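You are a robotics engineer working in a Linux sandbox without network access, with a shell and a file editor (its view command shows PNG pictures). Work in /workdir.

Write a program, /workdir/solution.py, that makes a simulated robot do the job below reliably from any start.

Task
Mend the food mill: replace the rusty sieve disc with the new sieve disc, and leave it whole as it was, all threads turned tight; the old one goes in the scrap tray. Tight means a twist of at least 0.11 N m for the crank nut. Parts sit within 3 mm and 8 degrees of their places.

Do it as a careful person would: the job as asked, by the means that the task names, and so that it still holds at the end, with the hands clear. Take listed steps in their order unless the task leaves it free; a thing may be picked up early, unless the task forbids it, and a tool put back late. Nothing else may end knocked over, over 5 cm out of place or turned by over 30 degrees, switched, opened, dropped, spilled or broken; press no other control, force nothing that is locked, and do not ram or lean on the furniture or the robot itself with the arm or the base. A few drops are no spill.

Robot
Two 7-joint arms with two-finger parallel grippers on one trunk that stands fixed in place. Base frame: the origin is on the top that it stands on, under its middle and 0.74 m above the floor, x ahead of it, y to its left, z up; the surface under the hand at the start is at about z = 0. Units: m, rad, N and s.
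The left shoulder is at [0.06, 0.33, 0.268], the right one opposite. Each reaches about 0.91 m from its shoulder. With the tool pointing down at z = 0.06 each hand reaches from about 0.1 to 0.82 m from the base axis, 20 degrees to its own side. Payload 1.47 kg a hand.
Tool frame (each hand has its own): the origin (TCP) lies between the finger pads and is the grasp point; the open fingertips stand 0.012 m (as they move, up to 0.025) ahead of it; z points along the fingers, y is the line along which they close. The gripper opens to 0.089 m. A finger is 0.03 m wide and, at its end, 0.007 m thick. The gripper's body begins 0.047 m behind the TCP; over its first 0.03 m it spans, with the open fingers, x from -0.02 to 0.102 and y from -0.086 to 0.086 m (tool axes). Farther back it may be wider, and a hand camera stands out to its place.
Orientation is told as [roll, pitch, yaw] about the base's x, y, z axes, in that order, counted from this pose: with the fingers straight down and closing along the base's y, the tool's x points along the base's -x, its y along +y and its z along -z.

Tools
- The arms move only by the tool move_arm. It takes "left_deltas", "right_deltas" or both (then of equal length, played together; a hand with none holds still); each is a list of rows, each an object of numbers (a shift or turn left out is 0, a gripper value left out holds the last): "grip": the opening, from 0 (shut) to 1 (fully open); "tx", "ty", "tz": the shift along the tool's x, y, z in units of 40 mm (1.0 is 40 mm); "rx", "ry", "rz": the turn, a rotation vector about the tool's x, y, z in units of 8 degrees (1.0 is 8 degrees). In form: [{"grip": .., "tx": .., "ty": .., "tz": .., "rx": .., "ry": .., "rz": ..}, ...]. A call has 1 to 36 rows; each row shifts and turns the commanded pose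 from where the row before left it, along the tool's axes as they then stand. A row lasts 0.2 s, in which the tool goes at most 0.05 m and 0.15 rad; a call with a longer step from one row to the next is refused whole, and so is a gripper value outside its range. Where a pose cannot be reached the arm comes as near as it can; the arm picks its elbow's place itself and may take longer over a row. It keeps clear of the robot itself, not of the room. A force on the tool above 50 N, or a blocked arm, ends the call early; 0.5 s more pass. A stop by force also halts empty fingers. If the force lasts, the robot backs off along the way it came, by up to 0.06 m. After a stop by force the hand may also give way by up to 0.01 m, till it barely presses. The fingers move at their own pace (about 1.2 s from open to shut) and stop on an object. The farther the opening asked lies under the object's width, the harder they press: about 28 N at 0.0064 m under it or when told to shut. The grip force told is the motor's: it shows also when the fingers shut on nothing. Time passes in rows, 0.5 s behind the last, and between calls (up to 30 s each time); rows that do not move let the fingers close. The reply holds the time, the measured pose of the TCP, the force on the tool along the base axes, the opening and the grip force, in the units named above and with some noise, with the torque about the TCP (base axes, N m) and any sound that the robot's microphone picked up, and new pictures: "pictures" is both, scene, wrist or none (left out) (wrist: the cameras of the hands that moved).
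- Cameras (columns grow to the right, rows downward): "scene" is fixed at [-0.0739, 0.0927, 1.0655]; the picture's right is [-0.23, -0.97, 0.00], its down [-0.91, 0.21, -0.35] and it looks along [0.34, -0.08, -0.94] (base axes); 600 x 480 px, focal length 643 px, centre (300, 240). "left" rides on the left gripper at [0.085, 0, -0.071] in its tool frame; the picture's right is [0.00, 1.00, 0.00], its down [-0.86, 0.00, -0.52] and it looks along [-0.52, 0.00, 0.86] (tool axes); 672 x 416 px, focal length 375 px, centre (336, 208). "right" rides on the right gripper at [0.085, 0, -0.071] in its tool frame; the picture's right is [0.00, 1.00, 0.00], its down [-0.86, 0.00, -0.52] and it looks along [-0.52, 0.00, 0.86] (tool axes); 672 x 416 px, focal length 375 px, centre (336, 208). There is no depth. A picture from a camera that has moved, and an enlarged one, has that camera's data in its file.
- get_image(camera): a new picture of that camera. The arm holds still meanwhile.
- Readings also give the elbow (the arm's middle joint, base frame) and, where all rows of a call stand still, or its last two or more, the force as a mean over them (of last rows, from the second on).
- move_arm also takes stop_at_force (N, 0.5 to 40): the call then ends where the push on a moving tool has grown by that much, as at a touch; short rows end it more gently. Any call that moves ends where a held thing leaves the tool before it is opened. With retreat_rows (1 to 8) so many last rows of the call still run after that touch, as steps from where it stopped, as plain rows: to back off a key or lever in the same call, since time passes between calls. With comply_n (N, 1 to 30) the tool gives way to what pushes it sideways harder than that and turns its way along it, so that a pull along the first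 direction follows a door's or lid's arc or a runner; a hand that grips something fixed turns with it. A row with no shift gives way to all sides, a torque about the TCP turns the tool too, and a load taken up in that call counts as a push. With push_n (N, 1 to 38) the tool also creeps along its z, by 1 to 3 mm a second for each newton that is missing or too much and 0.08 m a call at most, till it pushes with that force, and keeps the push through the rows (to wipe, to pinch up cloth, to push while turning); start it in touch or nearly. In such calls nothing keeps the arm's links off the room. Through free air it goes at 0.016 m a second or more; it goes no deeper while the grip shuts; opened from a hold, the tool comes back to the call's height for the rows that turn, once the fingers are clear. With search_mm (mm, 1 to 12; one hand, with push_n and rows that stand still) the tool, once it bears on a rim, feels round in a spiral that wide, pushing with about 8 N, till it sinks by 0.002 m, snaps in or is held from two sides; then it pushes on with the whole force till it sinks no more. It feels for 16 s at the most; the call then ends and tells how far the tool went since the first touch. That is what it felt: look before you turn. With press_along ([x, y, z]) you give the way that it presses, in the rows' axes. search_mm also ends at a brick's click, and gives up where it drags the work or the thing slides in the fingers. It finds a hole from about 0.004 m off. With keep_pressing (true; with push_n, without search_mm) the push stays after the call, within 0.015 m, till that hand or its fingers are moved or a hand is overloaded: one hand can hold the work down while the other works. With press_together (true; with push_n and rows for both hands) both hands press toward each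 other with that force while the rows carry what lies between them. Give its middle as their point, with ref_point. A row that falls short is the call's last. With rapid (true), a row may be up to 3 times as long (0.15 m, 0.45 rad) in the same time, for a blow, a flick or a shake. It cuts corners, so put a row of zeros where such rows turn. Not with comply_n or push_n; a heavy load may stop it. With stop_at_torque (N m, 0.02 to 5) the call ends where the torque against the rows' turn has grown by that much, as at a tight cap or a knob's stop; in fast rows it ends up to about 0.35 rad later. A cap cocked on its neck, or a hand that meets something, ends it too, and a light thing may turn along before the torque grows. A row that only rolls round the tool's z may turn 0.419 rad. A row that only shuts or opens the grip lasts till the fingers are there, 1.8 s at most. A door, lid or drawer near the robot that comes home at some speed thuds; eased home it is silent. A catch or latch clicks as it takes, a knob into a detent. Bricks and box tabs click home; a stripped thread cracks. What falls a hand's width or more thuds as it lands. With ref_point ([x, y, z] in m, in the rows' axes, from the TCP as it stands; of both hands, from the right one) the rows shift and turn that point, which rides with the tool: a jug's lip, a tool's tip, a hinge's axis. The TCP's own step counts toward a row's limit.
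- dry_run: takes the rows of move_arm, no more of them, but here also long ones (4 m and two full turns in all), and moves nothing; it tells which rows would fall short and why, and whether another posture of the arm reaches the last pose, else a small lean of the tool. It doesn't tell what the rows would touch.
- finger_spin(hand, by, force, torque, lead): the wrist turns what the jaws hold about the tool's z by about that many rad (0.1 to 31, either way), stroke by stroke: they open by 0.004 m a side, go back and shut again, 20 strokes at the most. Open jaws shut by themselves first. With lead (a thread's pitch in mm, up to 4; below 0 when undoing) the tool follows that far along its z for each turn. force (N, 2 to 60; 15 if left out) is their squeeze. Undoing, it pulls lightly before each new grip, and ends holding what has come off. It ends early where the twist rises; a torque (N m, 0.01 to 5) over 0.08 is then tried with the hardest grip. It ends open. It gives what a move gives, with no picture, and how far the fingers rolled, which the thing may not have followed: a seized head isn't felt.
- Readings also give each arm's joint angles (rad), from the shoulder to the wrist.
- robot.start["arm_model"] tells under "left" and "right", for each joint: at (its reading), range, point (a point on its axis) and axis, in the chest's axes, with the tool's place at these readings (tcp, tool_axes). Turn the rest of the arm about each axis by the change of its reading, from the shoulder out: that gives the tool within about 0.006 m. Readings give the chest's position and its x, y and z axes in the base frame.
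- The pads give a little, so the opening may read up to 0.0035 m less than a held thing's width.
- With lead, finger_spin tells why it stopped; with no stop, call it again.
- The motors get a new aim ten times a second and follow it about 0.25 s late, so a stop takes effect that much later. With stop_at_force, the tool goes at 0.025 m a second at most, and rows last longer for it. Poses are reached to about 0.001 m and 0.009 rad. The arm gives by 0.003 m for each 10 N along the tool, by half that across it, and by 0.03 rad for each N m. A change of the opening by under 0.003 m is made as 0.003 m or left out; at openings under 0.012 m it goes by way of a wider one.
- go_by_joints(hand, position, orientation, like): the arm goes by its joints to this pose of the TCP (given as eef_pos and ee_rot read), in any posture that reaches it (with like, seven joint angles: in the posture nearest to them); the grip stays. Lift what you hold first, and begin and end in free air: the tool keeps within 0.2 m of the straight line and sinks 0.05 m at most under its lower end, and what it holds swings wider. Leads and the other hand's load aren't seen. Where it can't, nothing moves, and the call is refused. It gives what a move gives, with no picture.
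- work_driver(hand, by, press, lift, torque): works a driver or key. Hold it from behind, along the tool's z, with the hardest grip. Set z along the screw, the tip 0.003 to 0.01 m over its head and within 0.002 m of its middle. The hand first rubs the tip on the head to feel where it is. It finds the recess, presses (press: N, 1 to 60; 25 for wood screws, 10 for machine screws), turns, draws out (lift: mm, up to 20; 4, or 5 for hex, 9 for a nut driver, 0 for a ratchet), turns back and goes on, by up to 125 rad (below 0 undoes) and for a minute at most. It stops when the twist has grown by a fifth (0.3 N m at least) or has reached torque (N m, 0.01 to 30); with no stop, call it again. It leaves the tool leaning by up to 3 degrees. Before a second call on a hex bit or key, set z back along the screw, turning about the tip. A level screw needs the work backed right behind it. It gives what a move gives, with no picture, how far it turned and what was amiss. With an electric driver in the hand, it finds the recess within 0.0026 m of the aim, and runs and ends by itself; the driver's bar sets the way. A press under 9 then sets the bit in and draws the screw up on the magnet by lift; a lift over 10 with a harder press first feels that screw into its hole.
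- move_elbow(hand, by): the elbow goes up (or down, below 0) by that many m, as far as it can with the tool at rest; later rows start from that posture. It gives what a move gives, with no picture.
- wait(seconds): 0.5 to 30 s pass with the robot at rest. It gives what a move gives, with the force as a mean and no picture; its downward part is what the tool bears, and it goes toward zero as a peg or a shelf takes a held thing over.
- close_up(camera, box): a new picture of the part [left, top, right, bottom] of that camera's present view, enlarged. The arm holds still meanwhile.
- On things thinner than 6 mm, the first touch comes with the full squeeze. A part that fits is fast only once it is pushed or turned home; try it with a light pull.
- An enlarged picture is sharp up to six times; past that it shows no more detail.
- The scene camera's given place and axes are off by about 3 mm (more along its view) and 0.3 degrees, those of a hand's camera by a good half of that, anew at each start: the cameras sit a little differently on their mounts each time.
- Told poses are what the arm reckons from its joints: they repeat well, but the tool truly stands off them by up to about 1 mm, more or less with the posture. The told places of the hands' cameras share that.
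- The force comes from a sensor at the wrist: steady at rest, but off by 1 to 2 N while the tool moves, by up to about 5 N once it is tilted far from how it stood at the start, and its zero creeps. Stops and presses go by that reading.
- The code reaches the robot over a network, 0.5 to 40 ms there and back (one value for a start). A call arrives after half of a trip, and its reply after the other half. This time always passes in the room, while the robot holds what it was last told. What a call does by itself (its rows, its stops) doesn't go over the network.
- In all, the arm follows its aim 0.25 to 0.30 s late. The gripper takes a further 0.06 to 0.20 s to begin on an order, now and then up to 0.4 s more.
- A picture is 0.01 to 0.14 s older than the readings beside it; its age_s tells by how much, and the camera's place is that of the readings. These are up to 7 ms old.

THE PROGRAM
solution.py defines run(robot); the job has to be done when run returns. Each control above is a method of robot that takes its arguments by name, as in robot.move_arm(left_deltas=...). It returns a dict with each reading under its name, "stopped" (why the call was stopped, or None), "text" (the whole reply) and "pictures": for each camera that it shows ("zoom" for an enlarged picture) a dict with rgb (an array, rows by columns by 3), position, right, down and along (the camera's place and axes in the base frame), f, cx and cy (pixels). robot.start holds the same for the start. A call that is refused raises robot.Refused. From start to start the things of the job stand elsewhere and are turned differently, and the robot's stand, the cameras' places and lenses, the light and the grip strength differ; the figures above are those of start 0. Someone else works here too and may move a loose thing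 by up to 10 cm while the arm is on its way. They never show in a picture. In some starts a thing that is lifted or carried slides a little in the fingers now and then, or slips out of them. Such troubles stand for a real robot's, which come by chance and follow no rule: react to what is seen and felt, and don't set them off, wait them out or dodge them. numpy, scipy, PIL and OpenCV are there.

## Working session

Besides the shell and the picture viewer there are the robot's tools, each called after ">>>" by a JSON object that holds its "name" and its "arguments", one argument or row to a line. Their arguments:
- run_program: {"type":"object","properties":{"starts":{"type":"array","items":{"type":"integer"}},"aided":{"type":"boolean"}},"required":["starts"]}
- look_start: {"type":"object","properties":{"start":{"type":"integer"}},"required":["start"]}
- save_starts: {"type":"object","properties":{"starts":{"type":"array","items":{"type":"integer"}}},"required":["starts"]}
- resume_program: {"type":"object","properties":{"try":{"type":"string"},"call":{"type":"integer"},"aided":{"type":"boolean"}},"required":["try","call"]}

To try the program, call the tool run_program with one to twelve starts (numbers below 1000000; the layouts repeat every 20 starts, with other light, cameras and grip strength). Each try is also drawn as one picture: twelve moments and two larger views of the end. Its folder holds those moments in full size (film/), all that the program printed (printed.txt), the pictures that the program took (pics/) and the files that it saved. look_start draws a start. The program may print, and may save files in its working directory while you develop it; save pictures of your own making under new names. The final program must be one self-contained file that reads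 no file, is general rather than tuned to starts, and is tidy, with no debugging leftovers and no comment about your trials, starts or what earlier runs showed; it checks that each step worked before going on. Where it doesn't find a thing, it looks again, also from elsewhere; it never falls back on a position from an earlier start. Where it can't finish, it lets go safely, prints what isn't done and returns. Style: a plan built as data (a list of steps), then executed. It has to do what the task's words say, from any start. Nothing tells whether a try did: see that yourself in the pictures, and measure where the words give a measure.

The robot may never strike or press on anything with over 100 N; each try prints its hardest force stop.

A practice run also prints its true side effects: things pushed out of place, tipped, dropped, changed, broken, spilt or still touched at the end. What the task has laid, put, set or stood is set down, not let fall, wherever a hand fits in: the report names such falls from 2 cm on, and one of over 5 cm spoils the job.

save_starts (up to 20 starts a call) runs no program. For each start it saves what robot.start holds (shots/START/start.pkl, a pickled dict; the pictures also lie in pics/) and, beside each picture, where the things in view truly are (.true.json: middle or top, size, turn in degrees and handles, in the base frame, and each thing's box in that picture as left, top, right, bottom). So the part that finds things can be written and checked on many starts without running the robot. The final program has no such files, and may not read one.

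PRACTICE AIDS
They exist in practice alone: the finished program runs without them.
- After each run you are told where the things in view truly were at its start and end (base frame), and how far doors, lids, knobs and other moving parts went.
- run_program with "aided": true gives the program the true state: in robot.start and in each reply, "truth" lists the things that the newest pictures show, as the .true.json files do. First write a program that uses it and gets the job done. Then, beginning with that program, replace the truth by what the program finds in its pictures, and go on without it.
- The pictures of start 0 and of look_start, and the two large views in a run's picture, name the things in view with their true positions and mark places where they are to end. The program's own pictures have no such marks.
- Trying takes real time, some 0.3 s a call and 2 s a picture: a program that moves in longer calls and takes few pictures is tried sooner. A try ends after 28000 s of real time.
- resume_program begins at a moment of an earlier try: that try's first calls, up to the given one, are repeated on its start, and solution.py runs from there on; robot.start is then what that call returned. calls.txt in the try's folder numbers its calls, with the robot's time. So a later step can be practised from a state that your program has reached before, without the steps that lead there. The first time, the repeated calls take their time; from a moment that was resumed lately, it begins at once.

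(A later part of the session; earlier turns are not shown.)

View /workdir/a.png

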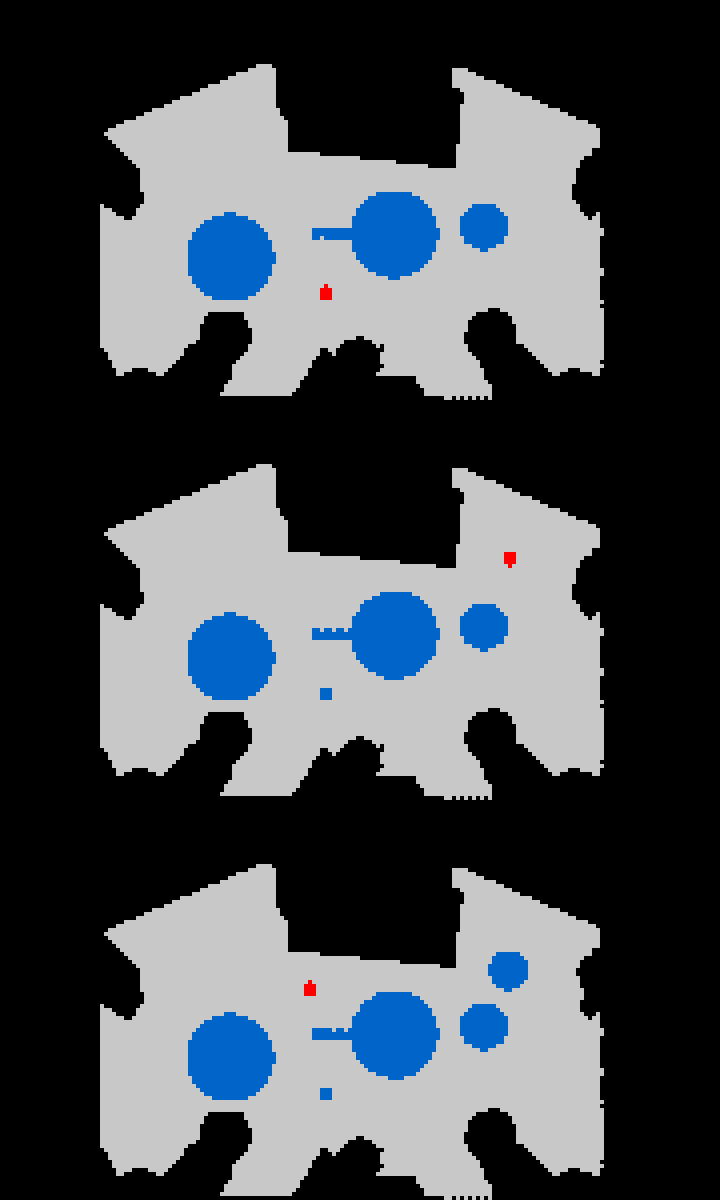

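```bash
cd /workdir && ls && wc -l src/* && cat src/a_head.py src/b_shape.py src/c_things.py
```

```text
a.png
aided1.py
b.png
build.py
dev.py
devhooks.py
m0.png
m1.png
m2l.pkl
m2left.pkl
m2r.pkl
m2right.pkl
m9r.pkl
mj2.pkl
mj9.pkl
mont.py
mot1.py
old
pics
runs
shots
solution.py
src
start0
t1.py
t2.py
t3.py
   92 src/a_head.py
   71 src/b_shape.py
  121 src/c_things.py
  152 src/d_view.py
  188 src/e_find.py
  238 src/f_hand.py
   32 src/g_table.py
  527 src/h_job.py
   51 src/i_plan.py
 1472 total
"""Mends the food mill: takes it apart, swaps the sieve disc and builds it up again.

Everything is found in the pictures of the hand cameras, by fitting edge models of the things.
Units are m, rad, N and s; places are in the robot's base frame. A hand's frame has its origin
at the TCP and the base's axes when the fingers point down: z runs from the fingers to the wrist,
y is the line along which they close, and the camera stands out towards -x.
"""
import copy
from dataclasses import dataclass, field

import cv2
import numpy as np
from scipy.spatial.transform import Rotation

UP = np.array([0.0, 0.0, 1.0])


class Trouble(Exception):
    """Something did not go as planned; the step may be tried again."""


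# ---------------------------------------------------------------- geometry

def wrap(angle, period=2 * np.pi):
    return (angle + period / 2) % period - period / 2


def heading(angle):
    return np.array([np.cos(angle), np.sin(angle), 0.0])


def turned(vector):
    return Rotation.from_rotvec(vector).as_matrix()


def at_height(point, z):
    return np.array([point[0], point[1], z])


def apart(a, b):
    """Distance of two places as seen from above."""
    return float(np.hypot(a[0] - b[0], a[1] - b[1]))


def ring(radius, z, count, x=0.0):
    angles = (np.arange(count) + 0.5) * 2 * np.pi / count
    return np.c_[x + radius * np.cos(angles), radius * np.sin(angles), np.full(count, z)]


@dataclass
class Pose:
    p: np.ndarray = field(default_factory=lambda: np.zeros(3))
    R: np.ndarray = field(default_factory=lambda: np.eye(3))

    @staticmethod
    def at(point, yaw=0.0, pitch=0.0):
        return Pose(np.array(point, float), turned(yaw * UP) @ turned([0, pitch, 0]))

    def __matmul__(self, other):
        return Pose(self.p + self.R @ other.p, self.R @ other.R)

    def inverse(self):
        return Pose(-self.R.T @ self.p, self.R.T)

    def apply(self, points):
        return np.asarray(points) @ self.R.T + self.p

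    def raised(self, by):
        return Pose(self.p + by * UP, self.R)

    def nudged(self, step, pivot):
        """Shifted by step[:3] and turned by step[3:] (outer axes) about a point of its own."""
        R = turned(step[3:]) @ self.R
        return Pose(self.apply(pivot) + step[:3] - R @ pivot, R)

    def angle_to(self, other):
        return float(np.arccos(np.clip((np.trace(self.R.T @ other.R) - 1) / 2, -1, 1)))

    @property
    def yaw(self):
        return float(np.arctan2(self.R[1, 0] - self.R[0, 1], self.R[0, 0] + self.R[1, 1]))

    @property
    def lean(self):
        """The turn that is left without the yaw, as a rotation vector."""
        return Rotation.from_matrix(turned(-self.yaw * UP) @ self.R).as_rotvec()

    @property
    def tilt(self):
        return float(np.arccos(np.clip(self.R[2, 2], -1, 1)))


# ---------------------------------------------------------------- shapes

class Shape:
    """The edges of a thing, in its own frame, and the solids that may hide edges."""

    def __init__(self, middle):
        self.middle = np.array(middle, float)
        self.points, self.tangents = np.zeros((0, 3)), np.zeros((0, 3))
        self.tubes, self.solids = [], []

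    def edge(self, points, tangents):
        self.points = np.vstack([self.points, points])
        self.tangents = np.vstack([self.tangents, tangents])

    def circle(self, radius, z, count, x=0.0):
        self.edge(ring(radius, z, count, x), np.cross(UP, ring(1.0, 0.0, count)))

    def line(self, a, b, count):
        a, b = np.array(a, float), np.array(b, float)
        self.edge(a + np.linspace(0.12, 0.88, count)[:, None] * (b - a),
                  np.tile((b - a) / np.linalg.norm(b - a), (count, 1)))

    def square(self, half, z, count):
        corners = ring(half * np.sqrt(2), z, 4)
        for k in range(4):
            self.line(corners[k - 1], corners[k], count)

    def tube(self, radius, a, b, count):
        """A round rod from a to b, of which the outline is seen."""
        self.tubes.append((radius, np.array(a, float), np.array(b, float), count))

    def cylinder(self, radius, z0, z1, x=0.0):
        self.solids.append(lambda p: (np.hypot(p[..., 0] - x, p[..., 1]) < radius) & (p[..., 2] > z0) & (p[..., 2] < z1))

    def box(self, low, high, frame=Pose()):
        def inside(p):
            p = frame.inverse().apply(p)
            return np.all((p > low) & (p < high), axis=-1)
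        self.solids.append(inside)

    def outline(self, pose, eye):
        """Edge points and their tangents in the thing's own frame, as seen from eye."""
        eye = pose.inverse().apply(eye)
        points, tangents = [self.points], [self.tangents]
        for radius, a, b, count in self.tubes:
            axis = (b - a) / np.linalg.norm(b - a)
            out = (eye - a) - axis * ((eye - a) @ axis)
            distance = np.linalg.norm(out)
            if distance < 2 * radius:
                continue
            out, c = out / distance, radius / distance
            for side in (-1, 1):
                offset = radius * (c * out + side * np.sqrt(1 - c * c) * np.cross(axis, out))
                points.append(a + offset + np.linspace(0.08, 0.92, count)[:, None] * (b - a))
                tangents.append(np.tile(axis, (count, 1)))
        return np.vstack(points), np.vstack(tangents)

    def hides(self, pose, points, eye):
        """Which of the points this thing, standing at pose, hides from the eye."""
        back = pose.inverse()
        points, eye = back.apply(points), back.apply(eye)
        rays = eye - points
        rays /= np.linalg.norm(rays, axis=1, keepdims=True)
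        steps = np.r_[np.arange(0.0012, 0.02, 0.0008), np.arange(0.02, 0.17, 0.0025)]
        probes = points[:, None] + steps[None, :, None] * rays[:, None]
        hidden = np.zeros(len(points), bool)
        for inside in self.solids:
            hidden |= inside(probes).any(axis=1)
        return hidden


# ---------------------------------------------------------------- the things of the job
# Each has its origin on its axis, level with its underside. The mill's handle points along its -x.

RIM_Z, RIM_RADIUS, POST_TOP, PITCH = 0.0922, 0.0919, 0.119, 0.00125
TRAY_FLOOR = 0.004


def rim_shape():
    shape = Shape((0, 0, RIM_Z))
    shape.circle(RIM_RADIUS, RIM_Z, 110)
    shape.circle(0.0867, RIM_Z, 110)
    shape.cylinder(0.004, 0.03, POST_TOP)
    return shape


def handle_shape():
    shape = Shape((0, 0, RIM_Z))
    shape.tube(0.011, (-0.115, 0, 0.0815), (-0.198, 0, 0.0815), 16)
    for y in (-0.01, 0.01):
        shape.line((-0.093, y, 0.0833), (-0.111, y, 0.0833), 4)
    return shape


def tray_shape():
    shape = Shape((0, 0, 0.02))
    shape.square(0.0795, 0.02, 24)
    return shape


def disc_shape():
    shape = Shape((0, 0, 0.008))
    shape.circle(0.0589, 0.0035, 90)
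    shape.circle(0.011, 0.0035, 16)
    shape.circle(0.011, 0.02, 24)
    shape.circle(0.0045, 0.02, 12)
    shape.tube(0.011, (0, 0, 0.0035), (0, 0, 0.02), 4)
    shape.cylinder(0.0585, 0.0, 0.0031)
    shape.cylinder(0.0106, 0.0, 0.0197)
    return shape


def paddle_shape():
    shape = Shape((0, 0, 0.03))
    shape.circle(0.015, 0.018, 20)
    shape.circle(0.015, 0.0257, 30)
    shape.tube(0.015, (0, 0, 0.018), (0, 0, 0.0257), 3)
    shape.tube(0.011, (0, 0, 0.0257), (0, 0, 0.0578), 10)
    shape.circle(0.011, 0.0578, 24)
    shape.square(0.0075, 0.0578, 5)
    shape.square(0.0075, 0.068, 9)
    shape.circle(0.0045, 0.068, 12)
    for corner in ring(0.0075 * np.sqrt(2), 0.0578, 4):
        shape.line(corner, at_height(corner, 0.068), 3)
    shape.cylinder(0.0146, 0.018, 0.0254)
    shape.cylinder(0.0106, 0.025, 0.0575)
    shape.box((-0.0072, -0.0072, 0.057), (0.0072, 0.0072, 0.0677))
    for k in range(3):
        blade = Pose.at((0, 0, 0.0136), k * 2 * np.pi / 3) @ Pose(R=turned([0.76, 0, 0]))
        corners = blade.apply([(0.014, -0.009, 0), (0.0507, -0.0167, 0), (0.0507, 0.0154, 0), (0.014, 0.0145, 0)])
        for a, b, count in zip(corners, corners[1:], (9, 6, 9)):
            shape.line(a, b, count)
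        shape.box((0.014, -0.008, -0.0006), (0.049, 0.013, 0.0006), blade)
    return shape


def crank_shape():
    shape = Shape((0.03, 0, 0.01))
    shape.circle(0.0163, 0.0014, 30)
    shape.circle(0.0164, 0.014, 44)
    shape.tube(0.0164, (0, 0, 0.0014), (0, 0, 0.014), 4)
    shape.square(0.0081, 0.014, 8)
    for y in (-0.008, 0.008):
        shape.line((0.012, y, 0.004), (0.068, y, 0.004), 14)
    shape.tube(0.0126, (0.0656, 0, 0.02), (0.0656, 0, 0.03), 4)
    shape.circle(0.0108, 0.0325, 14, x=0.0656)
    shape.cylinder(0.0159, 0.0017, 0.0137)
    shape.cylinder(0.0118, 0.016, 0.0305, x=0.0656)
    shape.cylinder(0.0065, 0.0, 0.017, x=0.0656)
    shape.box((0, -0.0077, 0.0003), (0.073, 0.0077, 0.0037))
    return shape


def nut_shape():
    shape = Shape((0, 0, 0.0085))
    shape.circle(0.0143, 0.017, 40)
    shape.circle(0.0143, 0.0036, 24)
    shape.circle(0.0043, 0.016, 12)
    shape.tube(0.0146, (0, 0, 0.0036), (0, 0, 0.017), 5)
    shape.cylinder(0.0135, 0.004, 0.0157)
    return shape


@dataclass(eq=False)
class Thing:
    name: str
    shape: Shape
    radius: float           # round the shape's middle
    fill: float             # the share of that circle that it covers
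    colour: str
    patch: np.ndarray       # points on it that have that colour
    period: float = 0.0     # the turn after which it looks the same; 0 if it is round
    width: float = 0.0      # between the fingers
    grip_z: float = 0.0     # the TCP's height over its underside, when held
    seat_z: float = 0.0     # its underside's height in the mill
    entry_z: float = 0.0    # that height where it begins to slide on
    play: float = 0.0       # how far it may be off there


RIM, HANDLE = rim_shape(), handle_shape()
TRAY = Thing('scrap tray', tray_shape(), 0.11, 0.65, 'yellow', ring(0.068, TRAY_FLOOR, 24), np.pi / 2)
OLD_DISC, NEW_DISC = (Thing(name, disc_shape(), 0.06, 0.9, colour, ring(0.045, 0.0035, 40), 0.0, 0.0215, 0.034,
                            0.032, POST_TOP, 0.0012)
                      for name, colour in (('rusty sieve disc', 'rust'), ('new sieve disc', 'grey')))
PADDLE = Thing('paddle', paddle_shape(), 0.055, 0.25, 'any', ring(0.006, 0.068, 8), 2 * np.pi, 0.0218, 0.064,
               0.036, POST_TOP - 0.018, 0.0012)
CRANK = Thing('crank', crank_shape(), 0.05, 0.25, 'red', ring(0.005, 0.03, 8, x=0.0656), 2 * np.pi, 0.0329, 0.028,
              0.094, 0.104, 0.0006)
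NUT = Thing('crank nut', nut_shape(), 0.017, 0.8, 'black', ring(0.01, 0.017, 12), 0.0, 0.0287, 0.0275,
            0.1087, POST_TOP, 0.0012)
```

```bash
cd /workdir && cat src/d_view.py src/e_find.py
```

```text
# ---------------------------------------------------------------- pictures

COLOURS = {     # by the logarithms of red over green and of blue over green, and by green itself
    'any': lambda r, b, g: g >= 0,
    'red': lambda r, b, g: r > 0.5,
    'yellow': lambda r, b, g: (b < -0.4) & (r < 0.4),
    'rust': lambda r, b, g: (r > 0.12) & (r - b > 0.3),
    'grey': lambda r, b, g: (np.abs(r) < 0.2) & (r - b < 0.3),
    'black': lambda r, b, g: (np.abs(r) < 0.22) & (g < 105),
}


def finger_reach(opening):
    """How far the fingertips stand ahead of the TCP."""
    return float(np.interp(opening, [0, 0.02, 0.033, 0.05, 0.07, 0.089], [0.0246, 0.0256, 0.025, 0.0231, 0.019, 0.0126]))


def finger_corners(opening, side):
    """Boxes (as corner points in the hand's frame) that enclose one finger."""
    tip, inner = -finger_reach(opening) - 0.0015, opening / 2 - 0.0005
    boxes = [(0.0165, 0.0095, 0.0, 0.022), (0.0175, 0.016, 0.02, 0.045), (0.0185, 0.033, 0.04, 0.058), (0.0185, 0.06, 0.056, 0.075)]
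    return [np.array([[x, side * y, tip + z] for x in (-half, half) for y in (inner, inner + thick) for z in (z0, z1)])
            for half, thick, z0, z1 in boxes]


def sample(image, x, y, nearest=False):
    """The image's values at these columns and rows; zero outside."""
    count, width = x.size, 1024
    maps = np.full((2, count // width + 1, width), -9, np.float32)
    maps.reshape(2, -1)[:, :count] = np.clip(x, -9, 9000).ravel(), np.clip(y, -9, 9000).ravel()
    values = cv2.remap(image, maps[0], maps[1], cv2.INTER_NEAREST if nearest else cv2.INTER_LINEAR)
    return values.reshape((-1,) + image.shape[2:])[:count].reshape(x.shape + image.shape[2:])


class View:
    """A picture with its camera. mount is the camera's true place in the frame of its told one."""

    def __init__(self, picture, hand_pose, opening, mount):
        rgb = np.asarray(picture['rgb'], np.float32)
        axes = np.array([picture['right'], picture['down'], picture['along']], float).T
        self.told = Pose(np.array(picture['position'], float), Rotation.from_matrix(axes).as_matrix())
        self.camera, self.hand_pose = self.told @ mount, hand_pose
        self.f, self.centre = picture['f'], np.array([picture['cx'], picture['cy']]) - 0.5
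        self.tone = cv2.GaussianBlur(np.log(rgb + 25), (0, 0), 0.8)
        smooth = cv2.GaussianBlur(rgb, (0, 0), 1.2)
        self.tint = np.dstack([np.log((smooth[..., [0, 2]] + 10) / (smooth[..., [1]] + 10)), smooth[..., 1]])
        self.free = np.ones(rgb.shape[:2], np.uint8)
        for corners in finger_corners(opening, -1) + finger_corners(opening, 1):
            cv2.fillConvexPoly(self.free, cv2.convexHull(self.project(hand_pose.apply(corners)).astype(np.int32)), 0)
        self.free[:3] = self.free[-3:] = self.free[:, :3] = self.free[:, -3:] = 0
        self.table_tint = None
        self._fields = {}

    def in_hand_frame(self):
        view = copy.copy(self)
        view.camera = self.hand_pose.inverse() @ self.camera
        return view

    def project(self, points):
        local = self.camera.inverse().apply(points)
        return self.centre + self.f * local[..., :2] / np.maximum(local[..., 2:], 0.005)

    def pixel_size(self, point):
        return float(np.linalg.norm(point - self.camera.p)) / self.f

    def at(self, image, points):
        pixels = self.project(points)
        return sample(image, pixels[..., 0], pixels[..., 1], nearest=True)

    def sees(self, points):
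        return self.at(self.free, points) > 0

    def commonest_tint(self):
        """The commonest colour that is not a grey: from high above the table, the table's."""
        tints = self.tint[self.free > 0][::7, :2]
        tints = tints[np.linalg.norm(tints, axis=1) > 0.18]
        if len(tints) < 500:
            raise Trouble('the table is not in view')
        counts, r, b = np.histogram2d(*tints.T, bins=24, range=[(-1.2, 1.2)] * 2)
        i, j = np.unravel_index(counts.argmax(), counts.shape)
        return np.median(tints[np.linalg.norm(tints - (r[i] + 0.05, b[j] + 0.05), axis=1) < 0.15], axis=0)

    def shows_table(self, points):
        off = np.linalg.norm(self.at(self.tint, points)[..., :2] - self.table_tint, axis=-1)
        return self.sees(points) & (off < 0.45 * np.linalg.norm(self.table_tint))

    def shows(self, colour, points):
        """Of the points in view, the share that has this colour; None if too few are in view."""
        tints = self.at(self.tint, points)[self.sees(points)]
        return float(COLOURS[colour](*tints.T).mean()) if len(tints) >= 4 else None

    def edge_field(self, blur=0.0):
        """Per pixel, the edge's direction as a doubled angle, with a length of 0 to 1 for its clearness."""
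        if blur not in self._fields:
            if blur:
                self._fields[blur] = cv2.GaussianBlur(self.edge_field(), (0, 0), blur) * float(np.hypot(1, blur / 1.5))
            else:
                gx, gy = (cv2.Sobel(self.tone, cv2.CV_32F, *order) / 8 for order in ((1, 0), (0, 1)))
                xx, yy, xy = (gx * gx).sum(2), (gy * gy).sum(2), (gx * gy).sum(2)
                weight = self.free / (xx + yy + 0.06 ** 2)
                self._fields[blur] = np.dstack([(xx - yy) * weight, 2 * xy * weight]).astype(np.float32)
        return self._fields[blur]

    def normals(self, points, tangents):
        pixels = self.project(points)
        along = self.project(points + 1e-4 * tangents) - pixels
        along /= np.linalg.norm(along, axis=-1, keepdims=True) + 1e-9
        return pixels, np.stack([-along[..., 1], along[..., 0]], -1)

    def edges(self, shape, pose, others=(), in_view=True):
        """The shape's edge points and tangents (own frame) that neither it nor the other (shape, pose) hide."""
        points, tangents = shape.outline(pose, self.camera.p)
        keep = self.sees(pose.apply(points)) if in_view else np.ones(len(points), bool)
        for other, where in [(shape, pose), *others]:
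            keep[keep] = ~other.hides(where, pose.apply(points[keep]), self.camera.p)
        return points[keep], tangents[keep]

    def agreement(self, points, tangents, shifts=np.zeros((1, 3)), blur=0.0):
        """For each shift, the sum of how well the picture's edges lie along the given ones (up to 1 each)."""
        _, n = self.normals(points, tangents)
        doubled = np.c_[n[:, 0] ** 2 - n[:, 1] ** 2, 2 * n[:, 0] * n[:, 1]].astype(np.float32).ravel()
        local = self.camera.inverse().apply(points).astype(np.float32)
        shifts = (shifts @ self.camera.R).astype(np.float32)
        sums = []
        for chunk in np.array_split(shifts, len(shifts) // 2000 + 1):
            x, y, z = (local[None, :, k] + chunk[:, None, k] for k in range(3))
            scale = np.float32(self.f) / np.maximum(z, np.float32(0.005))
            found = sample(self.edge_field(blur), x * scale + float(self.centre[0]), y * scale + float(self.centre[1]))
            sums.append(found.reshape(len(chunk), -1) @ doubled)
        return np.concatenate(sums)

    def pull(self, points, tangents, reach):
        """Where the picture's edges within reach (pixels) pull these points to: targets, normals, weights."""
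        pixels, normals = self.normals(points, tangents)
        offsets = np.arange(-round(2 * reach) - 2, round(2 * reach) + 3) / 2
        across = pixels[:, None] + offsets[None, :, None] * normals[:, None]
        side = np.c_[normals[:, 1], -normals[:, 0]][:, None]
        profile = sum(sample(self.tone, *np.moveaxis(across + k * side, -1, 0)) for k in (-2, -1, 0, 1, 2)) / 5
        slope = np.linalg.norm(profile[:, 2:] - profile[:, :-2], axis=2)
        before, middle, after = slope[:, :-2], slope[:, 1:-1], slope[:, 2:]
        merit = np.sqrt(middle) * ((middle >= before) & (middle > after)) * np.exp(-(offsets[2:-2] / reach) ** 2)
        best = np.arange(len(pixels)), merit.argmax(axis=1)
        bend = np.minimum((before - 2 * middle + after)[best], -1e-6)
        offset = offsets[2:-2][best[1]] + np.clip(0.5 * (before - after)[best] / bend, -0.5, 0.5) / 2
        clearness = (merit[best] > 0) * middle[best] ** 2 / (middle[best] ** 2 + 0.05 ** 2)
        return pixels + offset[:, None] * normals, normals, np.sqrt(clearness / (1 + (2 * offset / reach) ** 2)) / 2

    def misfit(self, points, pull):
        targets, normals, weights = pull
        return ((self.project(points) - targets) * normals).sum(1) * weights


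# ---------------------------------------------------------------- fitting shapes to pictures

FLAT = np.array([0.005, 0.005, 0, 0, 0, 0.1])       # slack of x, y, z and the turns for a thing that stands


def quality(views, shape, pose, others=()):
    """How well the pictures show the shape's edges, from 0 to 1; a shape that is mostly out of view counts less."""
    total, count = 0.0, 0
    for view in views:
        points, tangents = view.edges(shape, pose, others)
        total += view.agreement(pose.apply(points), tangents @ pose.R.T)[0]
        count += len(points)
    return float(total / max(count, 0.2 * len(shape.points), 16))


def search(views, shape, guesses, span, others=()):
    """Slides each guessed pose over a grid (span: half its sides); gives the best place of each, best first."""
    span = np.array(span, float)
    pixel = min(view.pixel_size(guesses[0].apply(shape.middle)) for view in views)
    places = 40000 / len(guesses) if span.max() > 0.05 else 600
    step = max(1.6 * pixel, 2 * (np.prod(span[span > 0]) / places) ** (1 / np.count_nonzero(span)))
    shifts = np.stack(np.meshgrid(*[np.arange(-round(s / step), round(s / step) + 1) * step for s in span]), -1).reshape(-1, 3)
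    found = []
    for pose in guesses:
        scores, count = 0.0, 1
        for view in views:
            points, tangents = view.edges(shape, pose, others, in_view=False)
            blur = round(step / view.pixel_size(pose.apply(shape.middle))) / 2
            scores = scores + view.agreement(pose.apply(points), tangents @ pose.R.T, shifts, blur)
            count += len(points)
        found.append((scores.max() / count, Pose(pose.p + shifts[scores.argmax()], pose.R)))
    return [pose for _, pose in sorted(found, key=lambda item: -item[0])]


def gauss_newton(misfit, state, slack):
    """One step for the state, whose parts may stray from zero by about slack (0: fixed)."""
    free = np.flatnonzero(slack)
    base = misfit(state)
    columns = np.array([(misfit(state + 1e-5 * np.eye(len(state))[k]) - base) / 1e-5 for k in free]).T
    prior = 1 / np.asarray(slack, float)[free] ** 2
    state = state.copy()
    state[free] -= np.linalg.solve(columns.T @ columns + np.diag(prior), columns.T @ base + prior * state[free])
    return state


def refine(views, shape, guess, slack, others=()):
    """The pose near guess that lays the shape's edges on those of the views."""
    state = np.zeros(6)
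    for turn, reach in enumerate((4, 3, 2, 2, 1.5, 1.5)):
        pose = guess.nudged(state, shape.middle)
        if turn % 3 == 0:
            edges = [(view, *view.edges(shape, pose, others)) for view in views]
        pulls = [(view, points, view.pull(pose.apply(points), tangents @ pose.R.T, reach))
                 for view, points, tangents in edges if len(points) >= 10]
        if not pulls:
            break
        state = gauss_newton(lambda trial: np.concatenate([view.misfit(guess.nudged(trial, shape.middle).apply(points), pull)
                                                           for view, points, pull in pulls]), state, slack)
    return guess.nudged(state, shape.middle)


def locate(views, shape, guesses, span, slack, others=()):
    """Searches round the guesses and refines the best few; gives the best quality with its pose."""
    distinct = []
    for pose in search(views, shape, guesses, span, others):
        if len(distinct) < 3 and all(pose.angle_to(other) > 0.3 for other in distinct):
            distinct.append(pose)
    fits = [refine(views, shape, pose, slack, others) for pose in distinct]
    return max(((quality(views, shape, pose, others), pose) for pose in fits), key=lambda item: item[0])


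def calibrate(views, centre):
    """From views of the rim with the hand turned different ways: the camera's mount and the rim's centre."""
    def rim_for(state):
        for view in views:
            view.camera = view.told @ Pose(state[:3], turned(state[3:6]))
        return Pose(centre + np.r_[state[6:], 0])

    def misfit(state):
        rim = rim_for(state)
        return np.concatenate([view.misfit(rim.apply(points), pull) for view, points, pull in pulls])

    rims = [locate([view], RIM, [Pose(centre)], (0.008, 0.008, 0), (0.005, 0.005, 0.005, 0.01, 0.01, 0))[1] for view in views]
    state = np.zeros(8)
    for reach in (2, 3, 3, 2, 2, 1.5, 1.5):
        pulls = []
        for view, rim in zip(views, rims):
            points, tangents = view.edges(RIM, rim)
            pulls.append((view, points, view.pull(rim.apply(points), tangents @ rim.R.T, reach)))
        state = gauss_newton(misfit, state, [0.002] * 3 + [0.004] * 3 + [0.01] * 2)
        rims = [rim_for(state)] * len(views)
    return Pose(state[:3], turned(state[3:6])), rims[0].p


# ---------------------------------------------------------------- finding the things

def find_rim(views, near, span, others=()):
    score, pose = locate(views, RIM, [Pose(near)], (span, span, 0), (0.01, 0.01, 0, 0, 0, 0), others)
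    note('rim', score, pose.p)  #D
    return pose.p if score > 0.5 else None


def find_handle(views, centre, others=()):
    """The yaw of the mill that stands at centre, from its red handle."""
    spine = np.linspace((-0.12, 0, 0.09), (-0.195, 0, 0.09), 16)
    fits = []
    for yaw in np.radians(np.arange(0, 360, 3)):
        pose = Pose.at(centre, yaw)
        if any((view.shows('red', pose.apply(spine)) or 0) > 0.8 for view in views):
            pose = refine(views, HANDLE, pose, (0, 0, 0, 0, 0, 0.1), others)
            fits.append((quality(views, HANDLE, pose, others), pose.yaw))
    score, yaw = max(fits, default=(0, None))
    note('handle', score, yaw and np.degrees(yaw))  #D
    return yaw if score > 0.55 else None


def has_colour(views, thing, pose):
    shares = [view.shows(thing.colour, pose.apply(thing.patch)) for view in views]
    return max((share for share in shares if share is not None), default=0) > 0.45


def blots(view, thing, near, span):
    """Places round near where something of about the thing's size lies on the bare table, likeliest first."""
    cell = 0.004
    steps = np.arange(-span - thing.radius - 0.03, span + thing.radius + 0.03, cell)
    grid = np.stack(np.meshgrid(near[0] + steps, near[1] + steps, [thing.shape.middle[2]]), -1)[:, :, 0]
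    table = view.shows_table(grid).astype(np.float32)
    cover = view.sees(grid) - table
    reach = int((thing.radius + 0.022) / cell)
    radii = cell * np.hypot(*np.mgrid[-reach:reach + 1, -reach:reach + 1])
    inner, outer = radii < thing.radius, (radii > thing.radius + 0.006) & (radii < thing.radius + 0.022)
    fill, spill, bare = (cv2.filter2D(image, -1, kernel / kernel.sum(), borderType=cv2.BORDER_CONSTANT)
                         for image, kernel in ((cover, inner), (cover, outer), (table, outer)))
    score = cv2.GaussianBlur((fill - spill) / thing.fill, (0, 0), max(1.0, 0.2 * thing.radius / cell))
    peaks = (score >= cv2.dilate(score, np.ones((9, 9)))) & (score > 0.25) & (bare > 0.25)
    peaks &= np.linalg.norm(grid[..., :2] - near[:2], axis=-1) < span
    return grid[peaks][np.argsort(-score[peaks])][:5]


def yaws_of(thing, step=0.2):
    return np.linspace(0, thing.period, max(1, int(thing.period / step)), endpoint=False)


def about_middle(thing, middle, R):
    return Pose(middle - R @ thing.shape.middle, R)


def find_standing(view, thing, near, span, others=(), expected=None):
    """The pose of a thing that stands on the table within span of near, with its quality."""
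    slack = FLAT * [1, 1, 1, 1, 1, thing.period > 0]
    fits = []
    if expected is not None:
        guesses = [expected.nudged(np.r_[np.zeros(5), yaw], thing.shape.middle) for yaw in ((-0.2, 0, 0.2) if thing.period else (0,))]
        fits.append(locate([view], thing.shape, guesses, (0.012, 0.012, 0), slack, others))
    if not fits or fits[0][0] < 0.62:
        reach = max(0.012, 0.4 * thing.radius)
        for middle in blots(view, thing, near, span):
            guesses = [about_middle(thing, middle, turned(yaw * UP)) for yaw in yaws_of(thing)]
            fits.append(locate([view], thing.shape, guesses, (reach, reach, 0), slack, others))
    note('standing', thing.name, [(round(s, 2), p.p.round(3), has_colour([view], thing, p)) for s, p in fits])  #D
    fits = [(score, pose) for score, pose in fits if score > 0.42 and has_colour([view], thing, pose)]
    return max(fits, key=lambda item: item[0], default=(0, None))


def find_near(views, part, expected, others=(), loose=False):
    """The part's pose close to the expected one, or None. A loose part may also be higher, lower or tipped."""
    slack = FLAT * [1, 1, 1, 1, 1, part.period > 0] + np.array([0, 0, 0.003, 0.03, 0.1, 0]) * loose
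    pitches = (0, 0.12, 0.24, 0.36) if loose and part is CRANK else (None,)
    guesses = [expected if pitch is None else Pose.at(expected.p, expected.yaw, pitch) for pitch in pitches]
    score, pose = locate(views, part.shape, guesses, (0.006, 0.006, 0.004 * loose), slack, others)
    note('near', part.name, score, pose.p * 1e3, np.degrees(pose.yaw), np.degrees(pose.lean))  #D
    return pose if score > 0.36 else None


def find_held(view, part, hold):
    """The part's pose in the hand's frame, from where it last was there; None if it is not seen."""
    views, twist = [view.in_hand_frame()], 0.04 if part.period else 0
    kept = refine(views, part.shape, hold, (0.003, 0.0003, 0.0005, 0.006, 0.06, twist))
    pivot = hold.inverse().apply([0, 0, -0.015])
    guesses = [hold.nudged(np.array([0, 0, 0, 0, roll, 0]), pivot) for roll in np.arange(-4, 5) * 0.09]
    score, slid = locate(views, part.shape, guesses, (0.01, 0, 0.012), (0.003, 0.0003, 0.003, 0.006, 0.06, twist))
    kept_score = quality(views, part.shape, kept)
    note('held', part.name, kept_score, kept.p * 1e3, np.degrees(kept.lean), '|', score, slid.p * 1e3, np.degrees(slid.lean))  #D
    if max(score, kept_score) < 0.33:
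        return None
    return slid if score > kept_score + 0.05 else kept
```

```bash
cd /workdir && cat src/f_hand.py src/g_table.py
```

```text
# ---------------------------------------------------------------- the arms

TO_TOOL = np.array([-1.0, 1.0, -1.0])       # from a hand's axes to its tool's
STILL = {'tx': 0.0}
FULL_OPENING = 0.0888
WRIST_LIMIT = 2.75
CLEAR_Z = 0.145                             # above the mill and all that lies on the table
LOOK_DOWN = 0.45                            # the pitch at which the camera looks about straight down


class Slipped(Trouble):
    """A part has left the fingers."""

    def __init__(self, part, pose):
        super().__init__(f'the {part.name} slipped out of the fingers')
        self.part, self.pose = part, pose


class OutOfReach(Trouble):
    """The arm fell short of a pose."""


class Link:
    """The robot, with its newest readings."""

    def __init__(self, robot):
        self.robot, self.readings = robot, dict(robot.start)

    def call(self, control, **arguments):
        try:
            reply = getattr(self.robot, control)(**arguments)
        except self.robot.Refused as refusal:
            raise Trouble(f'{control} was refused: {refusal}') from refusal
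        self.readings.update(reply)
        log_call(self, control, arguments, reply)  #D
        return reply


def row_between(a, b):
    shift = TO_TOOL * (a.R.T @ (b.p - a.p)) / 0.04
    turn = TO_TOOL * Rotation.from_matrix(a.R.T @ b.R).as_rotvec() / np.radians(8)
    return dict(zip(('tx', 'ty', 'tz', 'rx', 'ry', 'rz'), map(float, np.r_[shift, turn])))


def roll_rows(angle, rate, lead=0.0):
    """Rows that turn about the fingers' axis, anticlockwise from above, and rise by lead for each turn."""
    count = max(1, int(np.ceil(abs(angle) / rate)))
    return [{'rz': float(-angle / count / np.radians(8)), 'tz': float(-lead * angle / count / (2 * np.pi) / 0.04)}] * count


def grip_row(opening):
    return {'grip': float(min(1.0, opening / FULL_OPENING))}


class Hand:
    """One arm. Its roll is the hand's yaw counted from the line out of its base; the wrist allows 0 to 2 pi."""

    def __init__(self, link, name):
        self.link, self.name = link, name
        self.side = 1 if name == 'left' else -1
        self.base = np.array([0.06, 0.33 * self.side, 0.0])
        self.mount, self.table_tint = None, None    # of its camera
        self.part, self.hold = None, None           # what it holds, with that part's pose in its frame

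    def reading(self, name):
        return self.link.readings[f'{self.name}_{name}']

    @property
    def pose(self):
        return Pose(np.array(self.reading('eef_pos')), Rotation.from_euler('xyz', self.reading('ee_rot')).as_matrix())

    @property
    def opening(self):
        return self.reading('opening')

    @property
    def wrist(self):
        return self.reading('joint angles')[6]

    @property
    def twist(self):
        return self.reading('wrist_torque')[2]

    def bearing(self, point):
        return float(np.arctan2(point[1] - self.base[1], point[0] - self.base[0]))

    def yaw_for(self, point, roll):
        return self.bearing(point) + self.side * roll

    def roll_for(self, point, yaw):
        return (self.side * (yaw - self.bearing(point))) % (2 * np.pi)

    @property
    def easy_roll(self):
        return float(np.clip(self.wrist + np.pi, 0.9, 5.4))

    def over(self, point, z, roll, pitch=0.0):
        return Pose.at(at_height(point, z), self.yaw_for(point, roll), pitch)

    def room_to_turn(self, direction):
        """How far the wrist can still turn anticlockwise (direction 1) or clockwise (-1)."""
        return WRIST_LIMIT - self.side * direction * self.wrist

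    def play(self, rows, **options):
        """Plays the rows; tells whether a stop that the options ask for ended them."""
        for first in range(0, len(rows), 36):
            stopped = self.link.call('move_arm', **{f'{self.name}_deltas': rows[first:first + 36]}, **options)['stopped']
            if self.part and self.opening < 0.008:
                part, self.part = self.part, None
                raise Slipped(part, self.pose @ self.hold)
            if stopped and options and 'asked' in stopped:
                return True
            if stopped:
                raise Trouble(stopped)
        return False

    def path(self, a, b, step):
        """Poses from a to b, the wrist's way round and wide of the arm's own base."""
        sweep, turn = wrap(self.bearing(b.p) - self.bearing(a.p)), wrap(b.yaw - a.yaw)
        if min(a.p[2], b.p[2]) > CLEAR_Z + 0.02:
            turn = min(turn + np.array([-2, 0, 2]) * np.pi,
                       key=lambda t: max(abs(self.wrist + self.side * (t - sweep)), 2.9) + 0.01 * abs(t))

        def place(share):
            point = a.p + share * (b.p - a.p)
            least = min(0.27, (1 - share) * apart(a.p, self.base) + share * apart(b.p, self.base))
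            return point + heading(self.bearing(point)) * max(0.0, least - apart(point, self.base))

        length = 20 * np.linalg.norm(np.diff([place(share) for share in np.linspace(0, 1, 21)], axis=0), axis=1).max()
        count = max(1, int(np.ceil(max(length / step, np.hypot(turn, np.linalg.norm(b.lean - a.lean)) / 0.135))))
        return [Pose(place(share), turned((a.yaw + share * turn) * UP) @ turned(a.lean + share * (b.lean - a.lean)))
                for share in np.arange(1, count + 1) / count]

    def rows_through(self, poses):
        return [row_between(a, b) for a, b in zip([self.pose] + poses, poses)]

    def go(self, target, step=0.035, opening=None):
        """Goes to the pose and comes to rest there."""
        rows = self.rows_through(self.path(self.pose, target, step))
        if opening is not None:
            rows[0].update(grip_row(opening))
        self.play(rows + [STILL] * 3)
        if np.linalg.norm(self.pose.p - target.p) > 0.008 or self.pose.angle_to(target) > 0.08:
            raise OutOfReach(f'the {self.name} hand fell short of {target.p.round(3)}')

    def settle(self, target, tolerance):
        for _ in range(5):
            if apart(self.pose.p, target.p) < tolerance and self.pose.angle_to(target) < 0.012:
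                return
            self.go(target)

    def feel(self, target, force, slowly=0.01, crawl=0.002):
        """Goes to the pose, at a crawl over the last stretch; tells whether it met a push before."""
        here = self.pose
        way = np.linalg.norm(target.p - here.p)
        near = Pose(target.p + (here.p - target.p) * slowly / way, target.R) if way > slowly else here
        poses = self.path(here, near, 0.005) * (near is not here) + self.path(near, target, crawl)
        return self.play(self.rows_through(poses), stop_at_force=force)

    def slide(self, target, force, slowly=0.01):
        """Feels on through a passing drag; tells whether it got there."""
        for _ in range(4):
            before = self.pose.p
            if not self.feel(target, force, slowly):
                return True
            if np.linalg.norm(self.pose.p - before) < 0.002:
                break
        return False

    @property
    def clear_height(self):
        """The height of the TCP from which on the fingers and their part pass over everything."""
        lowest = (self.pose @ self.hold).apply(self.part.shape.points)[:, 2].min() - self.pose.p[2] if self.part else 0
        return CLEAR_Z - min(lowest, -0.026)

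    def rise(self, by_feel=False):
        """Straight up to the clear height."""
        here = self.pose
        up = Pose(at_height(here.p, self.clear_height), here.R)
        if here.p[2] > up.p[2] - 0.006:
            return
        if not by_feel:
            self.go(up, step=0.02)
        elif not self.slide(up, 7, slowly=0.001):
            raise Trouble(f'the {self.name} hand is caught')

    def travel(self, target, opening=None):
        """Goes to the pose over whatever is in the way."""
        if apart(self.pose.p, target.p) > 0.02 or self.pose.angle_to(target) > 0.3:
            self.rise()
            above = Pose(at_height(target.p, max(target.p[2], self.clear_height)), target.R)
            try:
                self.go(above, opening=opening)
            except OutOfReach:
                self.swing_to(above)
            if above.p[2] == target.p[2]:
                return
        self.go(target, step=0.02, opening=opening)

    def swing_to(self, target):
        """Reaches the pose in the arm's natural posture, high over the table."""
        self.go(Pose(at_height(self.pose.p, max(self.pose.p[2], self.clear_height + 0.1)), self.pose.R))
        high = Pose(at_height(target.p, max(target.p[2], self.pose.p[2])), target.R)
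        like = [-self.side * self.bearing(target.p), -0.5, 0.0, 2.4, 0.0, 1.3, self.roll_for(target.p, target.yaw) - np.pi]
        try:
            self.link.call('go_by_joints', hand=self.name, position=high.p.tolist(), like=[float(angle) for angle in like],
                           orientation=Rotation.from_matrix(high.R).as_euler('xyz').tolist())
        except Trouble as trouble:
            raise OutOfReach(str(trouble)) from trouble
        self.go(target)

    def rest(self):
        place = self.base + 0.32 * heading(self.side) + 0.36 * UP
        if np.linalg.norm(self.pose.p - place) > 0.03:
            self.travel(self.over(place, place[2], self.easy_roll))

    def shut_on(self, part):
        self.play([grip_row(0.0)])
        if abs(self.opening - part.width) > 0.003:
            raise Trouble(f'the fingers shut to {self.opening} m, not on the {part.name}')

    def let_go(self):
        self.part = None
        self.play([grip_row(max(self.opening + 0.016, 0.038))])

    def regrip(self, part, place, direction):
        """Opens a little, winds the wrist back for a stroke in that direction and shuts again at place."""
        upright = Pose.at(place, self.pose.yaw)
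        self.play([grip_row(part.width + 0.01)] + self.rows_through(self.path(self.pose, upright, 0.02))
                  + roll_rows(-direction * self.room_to_turn(-direction), 0.41) + [STILL, grip_row(0.0)])
        if abs(self.opening - part.width) > 0.003:
            raise Trouble(f'the {part.name} is no longer between the fingers')

    def tug(self):
        """Pulls lightly; tells whether what it holds is fast."""
        return self.feel(self.pose.raised(0.006), 3, crawl=0.0008)


# ---------------------------------------------------------------- free room on the table

BODY = np.array([[x, y, 0] for x in np.linspace(-0.11, 0.025, 7) for y in np.linspace(-0.086, 0.086, 8)])


class Table:
    """A map of the places where the bare table, or a thing that is known, has been seen."""
    CELL = 0.01

    def __init__(self):
        self.grid = np.stack(np.meshgrid(np.arange(-0.1, 0.9, self.CELL), np.arange(-0.9, 0.9, self.CELL), [0]), -1)[:, :, 0]
        self.known = np.zeros(self.grid.shape[:2], bool)

    def distance(self, point):
        return np.linalg.norm(self.grid[..., :2] - point[:2], axis=-1)

    def take_in(self, view):
        self.known |= view.shows_table(self.grid) & (self.distance(view.camera.p) < 1.5 * view.camera.p[2])

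    def explain(self, circles):
        for centre, radius in circles:
            self.known |= self.distance(centre) < radius + 0.025

    def room(self, circles):
        """A function that gives, for points, the distance to the nearest circle or unknown place."""
        known = cv2.morphologyEx(self.known.astype(np.uint8), cv2.MORPH_CLOSE, np.ones((3, 3), np.uint8))
        room = cv2.distanceTransform(known, cv2.DIST_L2, 5) * self.CELL
        for centre, radius in circles:
            room = np.minimum(room, self.distance(centre) - radius).astype(np.float32)
        return lambda points: sample(room, *np.moveaxis((points - self.grid[0, 0])[..., :2] / self.CELL, -1, 0))
```

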